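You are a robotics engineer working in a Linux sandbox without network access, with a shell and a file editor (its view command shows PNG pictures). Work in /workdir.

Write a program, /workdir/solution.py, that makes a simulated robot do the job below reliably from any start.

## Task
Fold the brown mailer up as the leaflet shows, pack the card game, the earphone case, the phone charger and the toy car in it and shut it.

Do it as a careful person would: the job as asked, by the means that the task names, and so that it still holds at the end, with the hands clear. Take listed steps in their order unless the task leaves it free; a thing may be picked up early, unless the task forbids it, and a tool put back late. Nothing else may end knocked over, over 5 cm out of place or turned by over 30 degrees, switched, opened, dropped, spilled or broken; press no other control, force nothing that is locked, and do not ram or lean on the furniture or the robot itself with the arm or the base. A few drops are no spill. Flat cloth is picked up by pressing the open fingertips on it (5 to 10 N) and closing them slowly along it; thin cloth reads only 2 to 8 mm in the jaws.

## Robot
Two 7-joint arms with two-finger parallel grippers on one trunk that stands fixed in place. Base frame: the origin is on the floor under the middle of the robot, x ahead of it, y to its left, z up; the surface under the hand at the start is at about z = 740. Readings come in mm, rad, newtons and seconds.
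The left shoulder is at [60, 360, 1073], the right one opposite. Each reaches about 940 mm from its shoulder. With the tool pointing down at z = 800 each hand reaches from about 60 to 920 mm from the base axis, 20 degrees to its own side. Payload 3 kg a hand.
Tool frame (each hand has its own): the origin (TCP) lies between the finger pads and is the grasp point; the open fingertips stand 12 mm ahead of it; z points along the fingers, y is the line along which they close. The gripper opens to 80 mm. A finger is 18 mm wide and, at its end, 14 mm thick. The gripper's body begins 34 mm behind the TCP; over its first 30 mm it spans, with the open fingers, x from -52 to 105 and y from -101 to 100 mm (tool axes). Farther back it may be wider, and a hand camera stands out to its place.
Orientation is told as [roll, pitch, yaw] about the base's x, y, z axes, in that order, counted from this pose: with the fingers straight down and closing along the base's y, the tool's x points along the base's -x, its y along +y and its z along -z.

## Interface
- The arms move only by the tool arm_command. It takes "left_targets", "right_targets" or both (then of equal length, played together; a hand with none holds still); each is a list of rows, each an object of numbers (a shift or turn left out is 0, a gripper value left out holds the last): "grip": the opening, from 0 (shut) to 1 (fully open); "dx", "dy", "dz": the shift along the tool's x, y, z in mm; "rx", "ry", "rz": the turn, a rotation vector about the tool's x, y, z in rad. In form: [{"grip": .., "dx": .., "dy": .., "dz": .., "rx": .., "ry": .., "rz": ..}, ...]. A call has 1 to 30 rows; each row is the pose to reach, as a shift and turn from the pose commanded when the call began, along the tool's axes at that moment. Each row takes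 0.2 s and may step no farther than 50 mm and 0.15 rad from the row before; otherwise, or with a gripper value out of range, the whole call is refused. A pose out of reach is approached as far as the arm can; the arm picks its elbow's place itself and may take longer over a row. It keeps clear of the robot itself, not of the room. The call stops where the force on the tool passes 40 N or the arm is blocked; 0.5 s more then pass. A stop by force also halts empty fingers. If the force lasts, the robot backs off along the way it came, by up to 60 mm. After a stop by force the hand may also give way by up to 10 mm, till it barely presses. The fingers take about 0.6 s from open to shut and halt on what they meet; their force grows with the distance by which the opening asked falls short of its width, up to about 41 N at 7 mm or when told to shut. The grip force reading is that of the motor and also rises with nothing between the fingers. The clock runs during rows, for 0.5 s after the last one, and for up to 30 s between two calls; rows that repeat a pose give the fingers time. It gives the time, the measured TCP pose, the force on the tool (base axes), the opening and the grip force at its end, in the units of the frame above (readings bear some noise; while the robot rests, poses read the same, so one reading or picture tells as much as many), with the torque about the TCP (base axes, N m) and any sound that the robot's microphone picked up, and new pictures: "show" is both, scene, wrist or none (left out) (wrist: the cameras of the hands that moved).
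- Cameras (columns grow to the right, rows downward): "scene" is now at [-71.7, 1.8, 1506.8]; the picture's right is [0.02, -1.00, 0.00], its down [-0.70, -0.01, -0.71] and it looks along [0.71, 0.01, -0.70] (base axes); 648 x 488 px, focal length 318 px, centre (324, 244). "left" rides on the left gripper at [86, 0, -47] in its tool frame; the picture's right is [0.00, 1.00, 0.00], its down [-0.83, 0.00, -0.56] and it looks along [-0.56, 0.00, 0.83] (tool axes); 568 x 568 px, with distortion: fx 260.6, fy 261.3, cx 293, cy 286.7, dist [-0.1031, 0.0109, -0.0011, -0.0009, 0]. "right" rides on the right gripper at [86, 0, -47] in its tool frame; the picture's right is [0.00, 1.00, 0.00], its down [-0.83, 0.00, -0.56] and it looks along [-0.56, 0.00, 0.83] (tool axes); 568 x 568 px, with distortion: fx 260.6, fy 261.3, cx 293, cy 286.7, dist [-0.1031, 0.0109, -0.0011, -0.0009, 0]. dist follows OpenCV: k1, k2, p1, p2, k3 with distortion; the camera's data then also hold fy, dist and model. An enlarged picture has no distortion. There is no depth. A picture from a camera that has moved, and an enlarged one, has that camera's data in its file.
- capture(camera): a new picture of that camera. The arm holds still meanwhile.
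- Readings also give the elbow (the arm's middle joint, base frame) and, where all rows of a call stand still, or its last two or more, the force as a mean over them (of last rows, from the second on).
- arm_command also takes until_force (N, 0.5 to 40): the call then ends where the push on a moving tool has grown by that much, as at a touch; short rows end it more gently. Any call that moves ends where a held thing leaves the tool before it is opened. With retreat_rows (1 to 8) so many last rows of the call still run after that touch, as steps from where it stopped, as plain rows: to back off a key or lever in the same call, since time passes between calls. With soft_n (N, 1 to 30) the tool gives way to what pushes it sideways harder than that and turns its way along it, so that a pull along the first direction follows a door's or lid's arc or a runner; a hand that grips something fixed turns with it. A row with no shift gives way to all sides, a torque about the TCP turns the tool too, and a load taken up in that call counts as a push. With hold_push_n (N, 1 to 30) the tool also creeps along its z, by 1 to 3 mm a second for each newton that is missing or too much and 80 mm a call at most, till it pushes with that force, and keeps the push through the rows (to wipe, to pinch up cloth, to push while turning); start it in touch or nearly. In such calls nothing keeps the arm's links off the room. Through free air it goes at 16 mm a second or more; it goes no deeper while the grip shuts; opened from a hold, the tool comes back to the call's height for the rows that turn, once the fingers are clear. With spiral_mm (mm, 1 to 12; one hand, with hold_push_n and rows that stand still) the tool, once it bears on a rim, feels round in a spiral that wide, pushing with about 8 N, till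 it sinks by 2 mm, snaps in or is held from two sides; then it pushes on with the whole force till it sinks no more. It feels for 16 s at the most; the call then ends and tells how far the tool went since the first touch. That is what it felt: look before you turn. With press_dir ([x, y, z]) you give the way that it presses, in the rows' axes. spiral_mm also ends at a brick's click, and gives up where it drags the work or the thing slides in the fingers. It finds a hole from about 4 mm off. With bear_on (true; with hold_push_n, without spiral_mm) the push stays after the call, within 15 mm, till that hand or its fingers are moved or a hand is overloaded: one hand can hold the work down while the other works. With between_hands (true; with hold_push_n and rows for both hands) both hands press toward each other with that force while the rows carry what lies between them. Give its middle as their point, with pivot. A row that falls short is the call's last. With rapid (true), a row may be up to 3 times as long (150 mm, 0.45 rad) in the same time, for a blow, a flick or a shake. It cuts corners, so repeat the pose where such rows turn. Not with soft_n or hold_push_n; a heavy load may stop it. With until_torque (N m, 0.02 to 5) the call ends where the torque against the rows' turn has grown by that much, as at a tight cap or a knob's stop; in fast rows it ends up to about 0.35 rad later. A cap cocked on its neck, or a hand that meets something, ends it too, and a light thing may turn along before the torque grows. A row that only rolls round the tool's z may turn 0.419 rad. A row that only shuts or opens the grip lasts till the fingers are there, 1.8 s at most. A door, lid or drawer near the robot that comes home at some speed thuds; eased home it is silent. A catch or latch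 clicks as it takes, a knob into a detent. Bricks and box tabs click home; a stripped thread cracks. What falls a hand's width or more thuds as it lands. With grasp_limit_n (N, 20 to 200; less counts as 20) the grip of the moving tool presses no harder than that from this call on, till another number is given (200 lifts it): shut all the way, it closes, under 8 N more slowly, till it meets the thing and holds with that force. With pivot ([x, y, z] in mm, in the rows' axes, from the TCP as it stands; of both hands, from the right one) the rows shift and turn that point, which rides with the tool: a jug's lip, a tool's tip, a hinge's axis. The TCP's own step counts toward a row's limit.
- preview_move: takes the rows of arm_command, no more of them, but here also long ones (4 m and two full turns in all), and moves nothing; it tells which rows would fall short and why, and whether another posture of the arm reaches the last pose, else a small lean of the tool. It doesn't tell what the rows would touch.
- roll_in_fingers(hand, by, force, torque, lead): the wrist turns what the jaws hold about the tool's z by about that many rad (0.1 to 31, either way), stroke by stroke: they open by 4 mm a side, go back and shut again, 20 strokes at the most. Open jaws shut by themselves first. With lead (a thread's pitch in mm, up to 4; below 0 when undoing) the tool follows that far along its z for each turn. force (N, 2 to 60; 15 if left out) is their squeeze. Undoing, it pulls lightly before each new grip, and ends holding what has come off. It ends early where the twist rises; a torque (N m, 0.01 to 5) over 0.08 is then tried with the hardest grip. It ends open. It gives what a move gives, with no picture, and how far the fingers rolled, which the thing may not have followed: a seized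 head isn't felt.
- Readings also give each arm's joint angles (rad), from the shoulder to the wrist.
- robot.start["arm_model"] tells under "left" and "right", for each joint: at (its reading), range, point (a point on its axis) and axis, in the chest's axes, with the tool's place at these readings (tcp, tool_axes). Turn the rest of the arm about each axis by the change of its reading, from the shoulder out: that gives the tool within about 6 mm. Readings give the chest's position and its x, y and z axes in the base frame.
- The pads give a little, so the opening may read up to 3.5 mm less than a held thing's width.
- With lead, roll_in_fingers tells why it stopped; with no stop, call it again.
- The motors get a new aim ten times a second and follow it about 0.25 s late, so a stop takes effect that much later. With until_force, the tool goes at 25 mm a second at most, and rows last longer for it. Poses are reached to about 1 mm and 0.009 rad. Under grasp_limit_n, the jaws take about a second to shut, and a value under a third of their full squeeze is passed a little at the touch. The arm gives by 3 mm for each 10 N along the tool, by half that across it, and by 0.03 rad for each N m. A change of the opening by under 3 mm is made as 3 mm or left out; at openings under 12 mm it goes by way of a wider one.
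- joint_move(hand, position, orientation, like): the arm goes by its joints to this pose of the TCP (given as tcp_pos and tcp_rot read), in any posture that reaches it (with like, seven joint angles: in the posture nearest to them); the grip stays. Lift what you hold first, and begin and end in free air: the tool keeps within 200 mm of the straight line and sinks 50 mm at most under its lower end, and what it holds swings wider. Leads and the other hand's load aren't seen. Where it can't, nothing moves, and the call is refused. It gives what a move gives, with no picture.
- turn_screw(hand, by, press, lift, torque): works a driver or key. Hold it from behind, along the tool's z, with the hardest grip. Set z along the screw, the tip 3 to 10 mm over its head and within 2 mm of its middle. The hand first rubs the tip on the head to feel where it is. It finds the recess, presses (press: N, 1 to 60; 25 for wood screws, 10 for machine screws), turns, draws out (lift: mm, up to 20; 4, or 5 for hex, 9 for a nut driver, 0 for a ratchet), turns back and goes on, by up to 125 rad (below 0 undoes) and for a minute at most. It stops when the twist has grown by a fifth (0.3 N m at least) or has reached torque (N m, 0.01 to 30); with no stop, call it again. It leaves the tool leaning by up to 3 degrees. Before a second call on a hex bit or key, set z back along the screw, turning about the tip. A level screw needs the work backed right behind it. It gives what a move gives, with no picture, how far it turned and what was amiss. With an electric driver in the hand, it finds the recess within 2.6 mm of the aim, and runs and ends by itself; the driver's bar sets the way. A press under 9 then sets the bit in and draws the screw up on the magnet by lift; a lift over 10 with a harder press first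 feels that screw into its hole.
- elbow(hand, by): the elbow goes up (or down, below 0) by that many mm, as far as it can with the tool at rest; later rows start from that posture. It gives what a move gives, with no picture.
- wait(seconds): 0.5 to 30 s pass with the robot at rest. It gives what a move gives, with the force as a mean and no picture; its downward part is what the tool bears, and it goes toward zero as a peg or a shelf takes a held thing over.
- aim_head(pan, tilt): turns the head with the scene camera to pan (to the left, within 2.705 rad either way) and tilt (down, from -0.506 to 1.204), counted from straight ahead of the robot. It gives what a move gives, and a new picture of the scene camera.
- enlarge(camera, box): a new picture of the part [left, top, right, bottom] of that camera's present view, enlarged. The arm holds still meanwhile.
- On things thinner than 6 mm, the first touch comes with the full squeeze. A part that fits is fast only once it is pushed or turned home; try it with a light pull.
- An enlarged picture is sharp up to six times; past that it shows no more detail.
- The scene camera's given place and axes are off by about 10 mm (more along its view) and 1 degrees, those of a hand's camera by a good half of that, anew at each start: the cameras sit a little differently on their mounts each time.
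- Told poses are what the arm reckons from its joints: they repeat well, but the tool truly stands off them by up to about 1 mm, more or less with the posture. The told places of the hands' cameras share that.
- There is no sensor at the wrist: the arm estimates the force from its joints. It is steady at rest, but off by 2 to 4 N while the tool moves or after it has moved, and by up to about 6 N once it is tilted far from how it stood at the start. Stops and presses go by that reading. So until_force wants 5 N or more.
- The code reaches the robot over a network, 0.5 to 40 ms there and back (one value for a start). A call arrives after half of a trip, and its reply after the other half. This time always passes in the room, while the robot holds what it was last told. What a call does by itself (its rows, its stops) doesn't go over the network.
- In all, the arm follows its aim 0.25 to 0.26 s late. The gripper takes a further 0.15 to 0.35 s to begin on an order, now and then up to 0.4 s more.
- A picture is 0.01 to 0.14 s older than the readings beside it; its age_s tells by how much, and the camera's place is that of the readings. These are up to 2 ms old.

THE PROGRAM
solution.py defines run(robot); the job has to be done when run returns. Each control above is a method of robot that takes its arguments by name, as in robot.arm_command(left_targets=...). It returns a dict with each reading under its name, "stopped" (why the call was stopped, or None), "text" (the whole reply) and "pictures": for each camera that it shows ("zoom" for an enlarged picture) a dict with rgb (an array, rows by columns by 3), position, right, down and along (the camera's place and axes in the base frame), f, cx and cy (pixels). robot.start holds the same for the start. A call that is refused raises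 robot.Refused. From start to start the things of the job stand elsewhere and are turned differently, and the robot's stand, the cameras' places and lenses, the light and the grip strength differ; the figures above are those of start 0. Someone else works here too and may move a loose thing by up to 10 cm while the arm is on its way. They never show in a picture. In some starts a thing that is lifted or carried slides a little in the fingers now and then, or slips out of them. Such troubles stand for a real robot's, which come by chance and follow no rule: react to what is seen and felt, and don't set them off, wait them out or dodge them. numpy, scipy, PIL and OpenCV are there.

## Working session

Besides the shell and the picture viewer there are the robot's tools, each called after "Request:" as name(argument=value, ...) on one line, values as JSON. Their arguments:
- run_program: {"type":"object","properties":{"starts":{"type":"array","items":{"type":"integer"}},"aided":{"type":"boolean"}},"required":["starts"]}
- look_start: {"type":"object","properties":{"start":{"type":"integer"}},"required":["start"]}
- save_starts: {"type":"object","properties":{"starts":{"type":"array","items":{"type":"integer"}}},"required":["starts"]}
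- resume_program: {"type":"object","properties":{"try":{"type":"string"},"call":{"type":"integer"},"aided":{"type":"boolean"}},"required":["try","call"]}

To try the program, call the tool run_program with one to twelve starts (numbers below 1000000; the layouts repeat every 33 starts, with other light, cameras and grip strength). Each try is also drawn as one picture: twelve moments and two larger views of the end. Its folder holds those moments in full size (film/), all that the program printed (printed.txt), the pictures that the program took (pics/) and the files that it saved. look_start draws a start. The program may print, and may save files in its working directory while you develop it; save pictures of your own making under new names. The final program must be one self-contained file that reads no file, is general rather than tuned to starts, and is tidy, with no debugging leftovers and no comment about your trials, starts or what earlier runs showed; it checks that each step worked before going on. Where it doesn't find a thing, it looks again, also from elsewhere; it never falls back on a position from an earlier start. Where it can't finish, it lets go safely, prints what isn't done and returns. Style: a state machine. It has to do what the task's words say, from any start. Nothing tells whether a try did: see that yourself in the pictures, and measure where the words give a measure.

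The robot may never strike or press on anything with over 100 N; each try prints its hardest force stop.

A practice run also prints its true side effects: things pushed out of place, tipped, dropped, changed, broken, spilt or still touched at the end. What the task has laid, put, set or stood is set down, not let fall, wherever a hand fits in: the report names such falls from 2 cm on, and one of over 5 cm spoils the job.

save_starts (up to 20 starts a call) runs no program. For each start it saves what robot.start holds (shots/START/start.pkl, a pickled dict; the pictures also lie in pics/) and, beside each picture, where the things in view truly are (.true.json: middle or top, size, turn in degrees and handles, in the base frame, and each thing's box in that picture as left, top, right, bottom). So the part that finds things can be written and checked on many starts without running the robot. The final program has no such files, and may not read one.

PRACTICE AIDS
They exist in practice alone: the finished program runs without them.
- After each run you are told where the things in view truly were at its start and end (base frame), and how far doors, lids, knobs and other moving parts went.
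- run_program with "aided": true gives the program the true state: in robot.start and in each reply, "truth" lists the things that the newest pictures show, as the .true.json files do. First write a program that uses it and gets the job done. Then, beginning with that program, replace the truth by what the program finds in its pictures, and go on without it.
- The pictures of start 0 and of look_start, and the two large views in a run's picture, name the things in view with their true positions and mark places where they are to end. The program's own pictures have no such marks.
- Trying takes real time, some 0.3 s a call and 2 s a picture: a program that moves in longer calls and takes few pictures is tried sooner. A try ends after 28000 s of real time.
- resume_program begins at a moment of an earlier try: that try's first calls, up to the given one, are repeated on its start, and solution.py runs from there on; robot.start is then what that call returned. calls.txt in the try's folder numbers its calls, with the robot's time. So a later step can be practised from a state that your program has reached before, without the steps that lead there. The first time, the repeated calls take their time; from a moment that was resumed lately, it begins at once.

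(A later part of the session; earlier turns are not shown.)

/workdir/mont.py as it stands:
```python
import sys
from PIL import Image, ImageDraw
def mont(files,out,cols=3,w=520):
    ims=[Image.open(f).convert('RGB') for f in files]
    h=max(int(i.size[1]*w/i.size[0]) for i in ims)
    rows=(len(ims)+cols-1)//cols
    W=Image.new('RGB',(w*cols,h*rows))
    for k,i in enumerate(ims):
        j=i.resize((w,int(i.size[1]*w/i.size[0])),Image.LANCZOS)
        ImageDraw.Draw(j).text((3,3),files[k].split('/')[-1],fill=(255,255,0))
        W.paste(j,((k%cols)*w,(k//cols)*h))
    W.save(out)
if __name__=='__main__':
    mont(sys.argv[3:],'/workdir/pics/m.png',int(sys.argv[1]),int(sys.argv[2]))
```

```bash
cd /workdir && cmp solution.py solution_060.py && echo same && cat inbox.py && ls && ls runs 2>/dev/null | tail -20
```

```text
same
"""montage of the last look into the box and of the last picture of each start: inbox.py RUNPREFIX"""
import sys,glob,json,numpy as np,cv2
from PIL import Image
ims=[]
for run in sorted(glob.glob(f'runs/{sys.argv[1]}_start*'),key=lambda r:int(r.split('start')[1])):
    fs=sorted(glob.glob(run+'/pics/*.png')); J=[json.load(open(f[:-3]+'json')) for f in fs]
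    low=[i for i in range(len(fs)-1) if 'scene' not in fs[i] and J[i]['position'][2]<960 and int(fs[i+1].split('/')[-1][:3])-int(fs[i].split('/')[-1][:3])==1]
    a=np.array(Image.open(fs[low[-1] if low else -1]).convert('RGB'))[120:400,30:490]; a=np.clip(a*1.4,0,255).astype(np.uint8)
    b=np.array(Image.open(fs[-1]).convert('RGB'))[170:350,215:375]; c=np.array(Image.open(fs[-2]).convert('RGB'))[170:350,205:365]
    im=np.hstack([cv2.resize(a,(246,150),interpolation=cv2.INTER_AREA),cv2.resize(b,(133,150)),cv2.resize(c,(133,150))]); cv2.putText(im,run.split('start')[1],(2,14),0,.55,(0,0,255),2); ims.append(im)
while len(ims)%3: ims.append(0*ims[0])
Image.fromarray(np.vstack([np.hstack(ims[i:i+3]) for i in range(0,len(ims),3)])).save('pics/m.png')
__pycache__
a1.py
a2.py
a3.py
a4.py
addlay.py
b1.py
b2.pkl
b2.py
b3.py
bf.py
bk.py
c1.py
c2.py
c3.py
c4.py
cho.py
cho_v1.py
cho_v4.py
cho_v5.py
clr.py
clr2.py
ed.py
ev.py
exp
fithand.py
geo.py
ik.py
inbox.py
ks.py
lay.pkl
lay20.pkl
lg.sh
lib.py
lib0.py
lk.py
m1.py
md.py
md2.py
mk.py
mk.sh
mock
mock.py
mont.py
mv.py
n1.py
o1.txt
o2.txt
p2.py
p3.py
p4.py
pics
plan.py
r22.py
rect.py
rp.py
runs
s5.py
s6.py
s7.py
sb.py
sh.sh
shots
slip.py
solution.py
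solution_043.py
solution_049.py
solution_050.py
solution_051.py
solution_052.py
solution_060.py
sp.py
src
src_038
src_040
src_042
src_043
src_049
src_050
src_051
src_052
src_060
st1.pkl
st1.py
st2.pkl
st3.pkl
st4.pkl
start0
sur.py
t0.py
t1.py
t2.py
t3.py
t4.py
t5.py
t6.py
t7.py
top.py
tr1.py
v1.py
v2.py
v3.py
v4.py
v5.py
v6.py
v7.py
vt.py
054_start114
054_start116
054_start135
055_start107
056_start114
057_start114
058_start114
059_start107
060_start309
060_start310
060_start311
060_start312
060_start313
060_start314
060_start315
060_start316
060_start317
060_start318
060_start319
060_start320
```

```bash
cd /workdir && python inbox.py 060; ls -la pics/m.png
```

```text
-rw-r--r-- 1 agent agent 1204095 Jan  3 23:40 pics/m.png
```

View /workdir/pics/m.png

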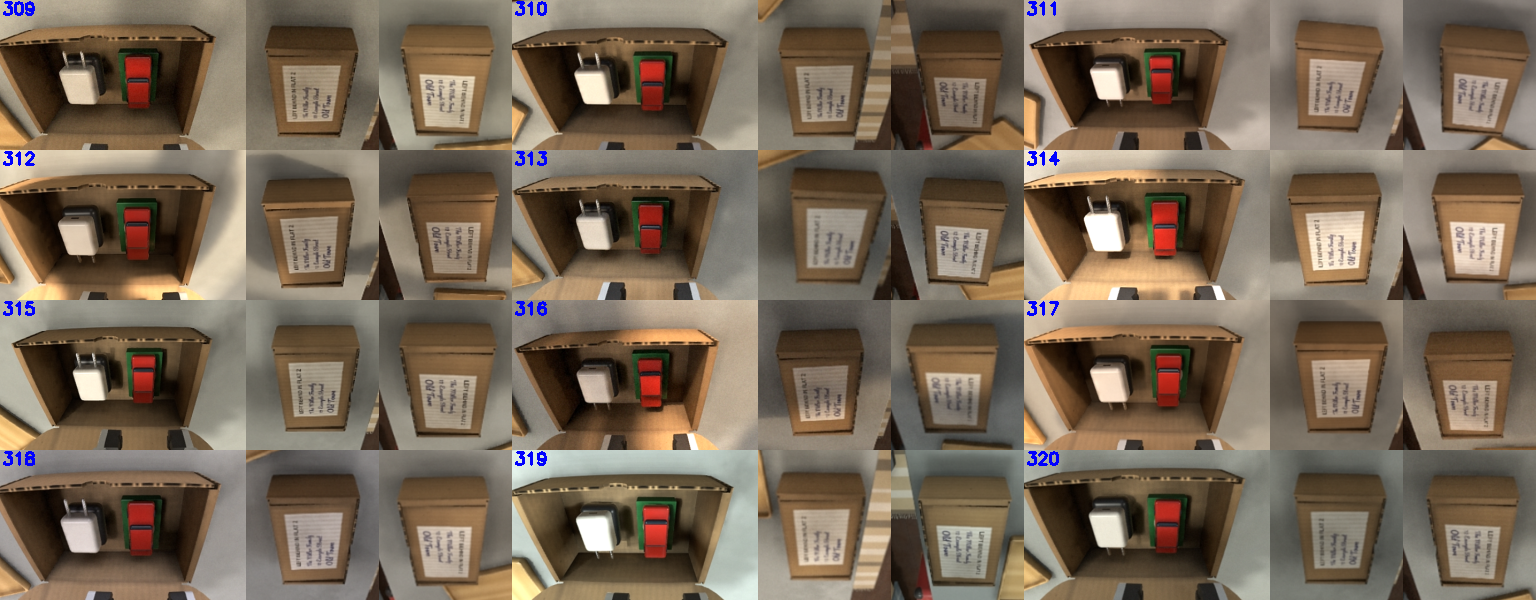

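```bash
cd /workdir && ls runs/060_start320 runs/060_start320/film; for r in runs/060_start*; do echo "== $r"; cat $r/printed.txt; done
```

```text
runs/060_start320:
calls.txt
film
film.png
pics
printed.txt
solution.py

runs/060_start320/film:
00_0s.png
01_14s.png
02_44s.png
03_73s.png
04_107s.png
05_141s.png
06_167s.png
07_212s.png
08_272s.png
09_337s.png
10_420s.png
11_502s.png
== runs/060_start309
The mailer is folded, packed and shut.
== runs/060_start310
The mailer is folded, packed and shut.
== runs/060_start311
The mailer is folded, packed and shut.
== runs/060_start312
Trouble with packing the four things: the earphone case is not between the fingers
The mailer is folded, packed and shut.
== runs/060_start313
Trouble with packing the four things: a finger came down on the card game or its neighbour
The mailer is folded, packed and shut.
== runs/060_start314
The mailer is folded, packed and shut.
== runs/060_start315
Trouble with packing the four things: the toy car is not between the fingers
The mailer is folded, packed and shut.
== runs/060_start316
The mailer is folded, packed and shut.
== runs/060_start317
The mailer is folded, packed and shut.
== runs/060_start318
The mailer is folded, packed and shut.
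== runs/060_start319
The mailer is folded, packed and shut.
== runs/060_start320
Trouble with packing the four things: the toy car is not to be seen in the box
The mailer is folded, packed and shut.
```

```bash
cd /workdir && ls runs/060_start320/pics/*.png | xargs -n1 basename | tr '\n' ' '; echo; wc -l runs/060_start320/calls.txt; cut -c1-170 runs/060_start320/calls.txt | sed -n '105,190p'
```

```text
000_left.png 000_right.png 000_scene.png 001_scene.png 003_left.png 004_right.png 007_left.png 008_right.png 009_scene.png 011_right.png 015_left.png 016_right.png 023_left.png 024_right.png 032_left.png 033_right.png 040_left.png 041_right.png 052_left.png 053_right.png 069_left.png 070_right.png 081_left.png 082_right.png 109_left.png 110_right.png 120_left.png 121_right.png 143_left.png 144_right.png 154_left.png 155_right.png 158_right.png 160_right.png 170_right.png 171_left.png 175_right.png 184_right.png 185_left.png 190_right.png 199_right.png 200_left.png 204_right.png 215_right.png 216_left.png 222_left.png 223_right.png 226_right.png 228_right.png 237_right.png 238_left.png 242_left.png 243_right.png 252_left.png 253_right.png 259_left.png 260_right.png 277_left.png 278_right.png 
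238 runs/060_start320/calls.txt
105 230.3 s arm_command
106 232.5 s arm_command
107 235.2 s arm_command
108 240.9 s arm_command
109 244.2 s arm_command
110 249.9 s arm_command
111 250.9 s arm_command
112 253.0 s arm_command
113 256.9 s arm_command
114 257.9 s arm_command
115 257.9 s capture
116 258.0 s capture
117 260.0 s arm_command
118 261.9 s arm_command
119 265.6 s arm_command
120 268.7 s arm_command
121 269.5 s arm_command
122 271.7 s arm_command
123 274.8 s arm_command
124 275.8 s arm_command
125 275.8 s capture
126 275.8 s capture
127 277.4 s arm_command
128 281.2 s arm_command
129 281.2 s capture
130 285.3 s arm_command
131 285.3 s capture
132 286.9 s arm_command
133 289.3 s arm_command
134 290.8 s arm_command
135 291.9 s arm_command
136 298.1 s arm_command
137 302.2 s arm_command
138 304.9 s arm_command
139 305.0 s capture
140 305.0 s capture
141 306.9 s arm_command
142 308.3 s arm_command
143 312.0 s arm_command
144 312.0 s capture
145 313.6 s arm_command
146 316.0 s arm_command
147 317.3 s arm_command
148 318.4 s arm_command
149 324.0 s arm_command
150 328.1 s arm_command
151 330.8 s arm_command
152 330.8 s capture
153 330.9 s capture
154 333.0 s arm_command
155 334.3 s arm_command
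156 337.4 s arm_command
157 337.5 s capture
158 339.5 s arm_command
159 341.8 s arm_command
160 343.3 s arm_command
161 344.5 s arm_command
162 350.4 s arm_command
163 353.5 s arm_command
164 356.7 s arm_command
165 356.7 s capture
166 356.8 s capture
167 358.7 s arm_command
168 360.0 s arm_command
169 362.5 s arm_command
170 362.6 s capture
171 364.2 s arm_command
172 366.5 s arm_command
173 368.4 s arm_command
174 369.6 s arm_command
175 372.2 s arm_command
176 378.7 s arm_command
177 384.5 s arm_command
178 387.8 s arm_command
179 390.3 s arm_command
180 390.4 s capture
181 390.4 s capture
182 391.7 s arm_command
183 393.8 s arm_command
184 397.8 s arm_command
185 398.7 s arm_command
186 398.7 s capture
187 398.8 s capture
188 400.4 s arm_command
189 404.1 s arm_command
190 404.1 s capture
```

View /workdir/runs/060_start320/film.png

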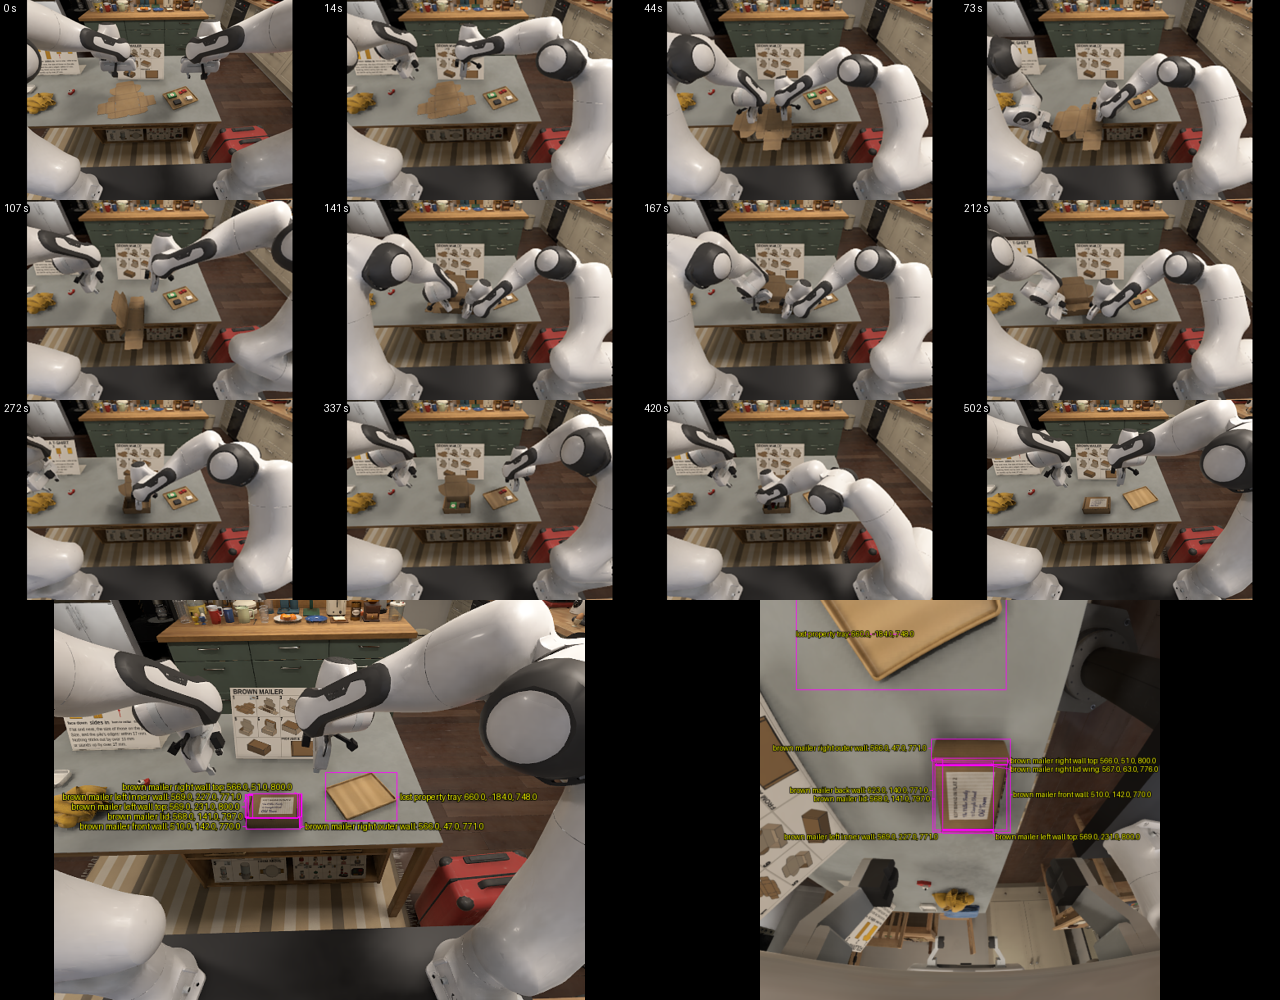

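```bash
cd /workdir && P=runs/060_start320/pics; python mont.py 3 460 $P/204_right.png $P/215_right.png $P/223_right.png $P/226_right.png $P/228_right.png $P/237_right.png; grep -n "not to be seen in the box" -B60 -A15 solution.py | sed -n 1,170p
```

```text
1590-            if self.seen.get(item.name, item).score > SURE:
1591-                return
1592-
1593-    def make_room(self, item):
1594-        """Slides the item or a neighbour if the fingers have no room beside it, and tells whether it did."""
1595-        side, box = self.packer, place_of(self.mailer)
1596-        thing, shift = slide_for_room(item, [other for other in self.seen.values() if other.score > SURE], self.tray, box)
1597-        if shift.any():
1598-            thing, out = reached_for(side, thing, self.tray, box), beside_box(thing, box)
1599-            axes = turn(z=box[2] - thing.place[2]) @ tool(90 + 90 * out, 25 * out) if out else tool(0, *thing.lean)
1600-            self.arms.place, self.seen = thing.place, {}
1601-            slide_item(self.arms, side, thing, axes, into_frame(shift, vec(0, 0, thing.place[2])))
1602-        return shift.any()
1603-
1604-    def take(self, item):
1605-        """Hovers over the item until a picture shows it right under the fingers, picks it up and returns it as held."""
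1606-        arms, side = self.arms, self.packer
1607-        for attempt in range(8):
1608-            if item.name not in self.seen:
1609-                self.look_for(item)
1610-            if item.name not in self.seen:
1611-                raise StepFailed(f"the {item.name} is not to be seen")
1612-            below = reached_for(side, self.seen.pop(item.name), self.tray, place_of(self.mailer))
1613-            self.go({side: from_frame(on_item(below, HOVER), below.place)})
1614-            found = spot(below, self.view(HAND[side]), around(below.place, 70))
1615-            if not found:
1616-                continue
1617-            twist = wrap(2 * (found.place[2] - below.place[2])) / 2
1618-            if np.linalg.norm(found.place[:2] - below.place[:2]) > 15 or abs(twist) > 20:
1619-                self.seen[item.name] = found
1620-            elif attempt > 4 or not self.make_room(found):
1621-                arms.place, self.disturbed = vec(*found.place[:2], below.place[2] + twist), True
1622-                pick_item(arms, side, found)
1623-                return found
1624-        raise StepFailed(f"the {item.name} does not stay in sight")
1625-
1626-    def look_into_box(self, item):
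1627-        """With the hand above the box: the item as it lies in the box's frame, or None."""
1628-        views = [self.view(HAND[self.packer]), self.view(HAND[-self.packer])]
1629-        self.measure(views)
1630-        return spot(item, views[0].in_frame(place_of(self.mailer)), (-74, 74, -30, 30), light=0.6)
1631-
1632-    def fallen_in(self, item):
1633-        """After a mishap: the item as it lies in the box, unless it is seen better outside."""
1634-        self.look_for(item)
1635-        outside = self.seen.get(item.name, item).score
1636-        if outside > SURE:
1637-            return None
1638-        self.seen = {}
1639-        self.go({self.packer: from_frame(opened(in_box(item, 110 - item.floor), 60), place_of(self.mailer))}, LOOK_HEIGHT)
1640-        found = self.look_into_box(item)
1641-        return found if found and found.score > max(outside - 0.1, 0.5) else None
1642-
1643-    def put_in(self, item):
1644-        """Takes the item to the box and returns it as it is seen to lie there, or else as it was felt to be set down."""
1645-        item = with_free_place(self.take(item), self.packed)
1646-        box = self.arms.place = place_of(self.mailer)
1647-        set_down = put_item(self.arms, self.packer, item)
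1648-        found = self.look_into_box(item)
1649-        if not found and not (set_down and self.lies_at(box)):
1650:            raise StepFailed(f"the {item.name} is not to be seen in the box")
1651-        return found or item._replace(place=vec(item.x, 0, 90))
1652-
1653-    def pack(self):
1654-        """Puts the next item in the box, unless it has already fallen in."""
1655-        arms, item = self.arms, with_free_place(ITEMS[len(self.packed)], self.packed)
1656-        if not self.packed and not self.disturbed:
1657-            self.packer = LEFT if self.tray[1] > -45 else RIGHT
1658-            behind_lid = combinations(np.linspace(-170, 170, 7), np.linspace(-100, 400, 9))
1659-            self.bring({self.packer: [in_box(with_free_place(each, []), 20) for each in ITEMS]}, -92, behind_lid, range(-115, -30, 5))
1660-        side = self.packer
1661-        self.go({-side: self.lookout(LEFT, self.middle(), 240) if side == RIGHT else self.lookout(RIGHT, self.tray, 380)},
1662-                self.clear_height())
1663-        item = (self.disturbed and self.fallen_in(item)) or self.put_in(item)
1664-        x, half = item.place[0], np.abs(cos_sin(item.place[2])) @ (item.length, item.width) / 2
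1665-        self.packed.append((x - half, x + half, resting_height(self.packed, x, half - 3) + item.height))
```

View /workdir/pics/m.png

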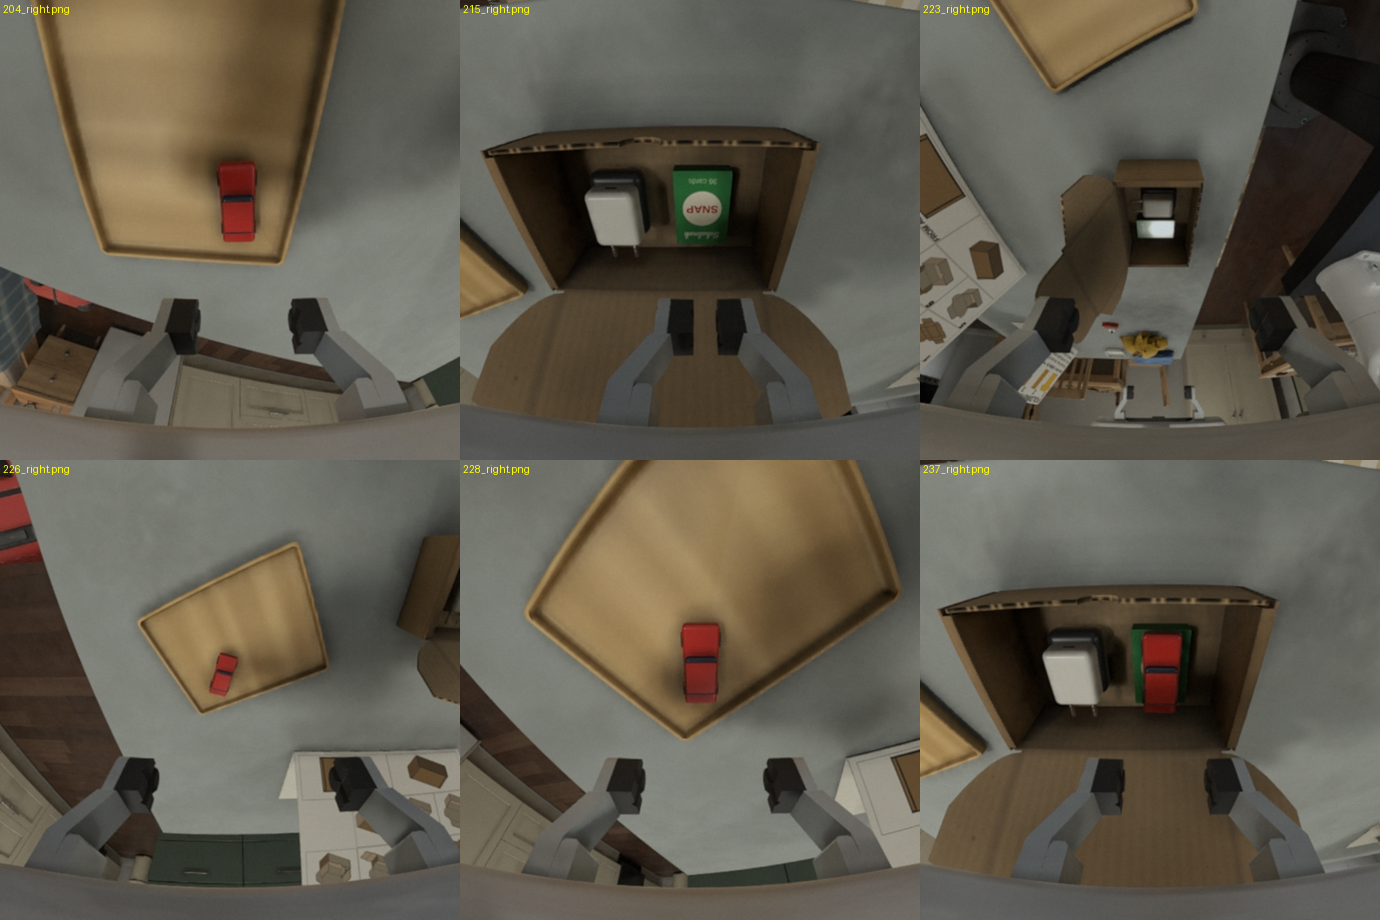

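```bash
cd /workdir && python -m py_compile solution.py && cmp solution.py runs/060_start320/solution.py && echo "identical to the tested file"; grep -nE "^(import|from) " solution.py; grep -nE "open\(|imread|np\.load|pickle|truth|imwrite|\.save\(" solution.py; grep -n "print(" solution.py; wc -l solution.py; sed -n '/^def run/,$p' solution.py
```

```text
identical to the tested file
6:import re
7:from collections import Counter, namedtuple
8:from contextlib import suppress
9:from copy import copy
11:import cv2
12:import numpy as np
13:from scipy.spatial.transform import Rotation
1244:                print(f"Trouble with {self.TO_DO[state]}: {error}")
1249:                    print("Not done:", ", ".join(self.TO_DO[name] for name in names[names.index(state):]))
1252:        print("The mailer is folded, packed and shut.")
1293:                print(f"The {HAND[side]} hand could not draw back: {error}")
1733 solution.py
def run(robot):
    Job(robot).run()
```

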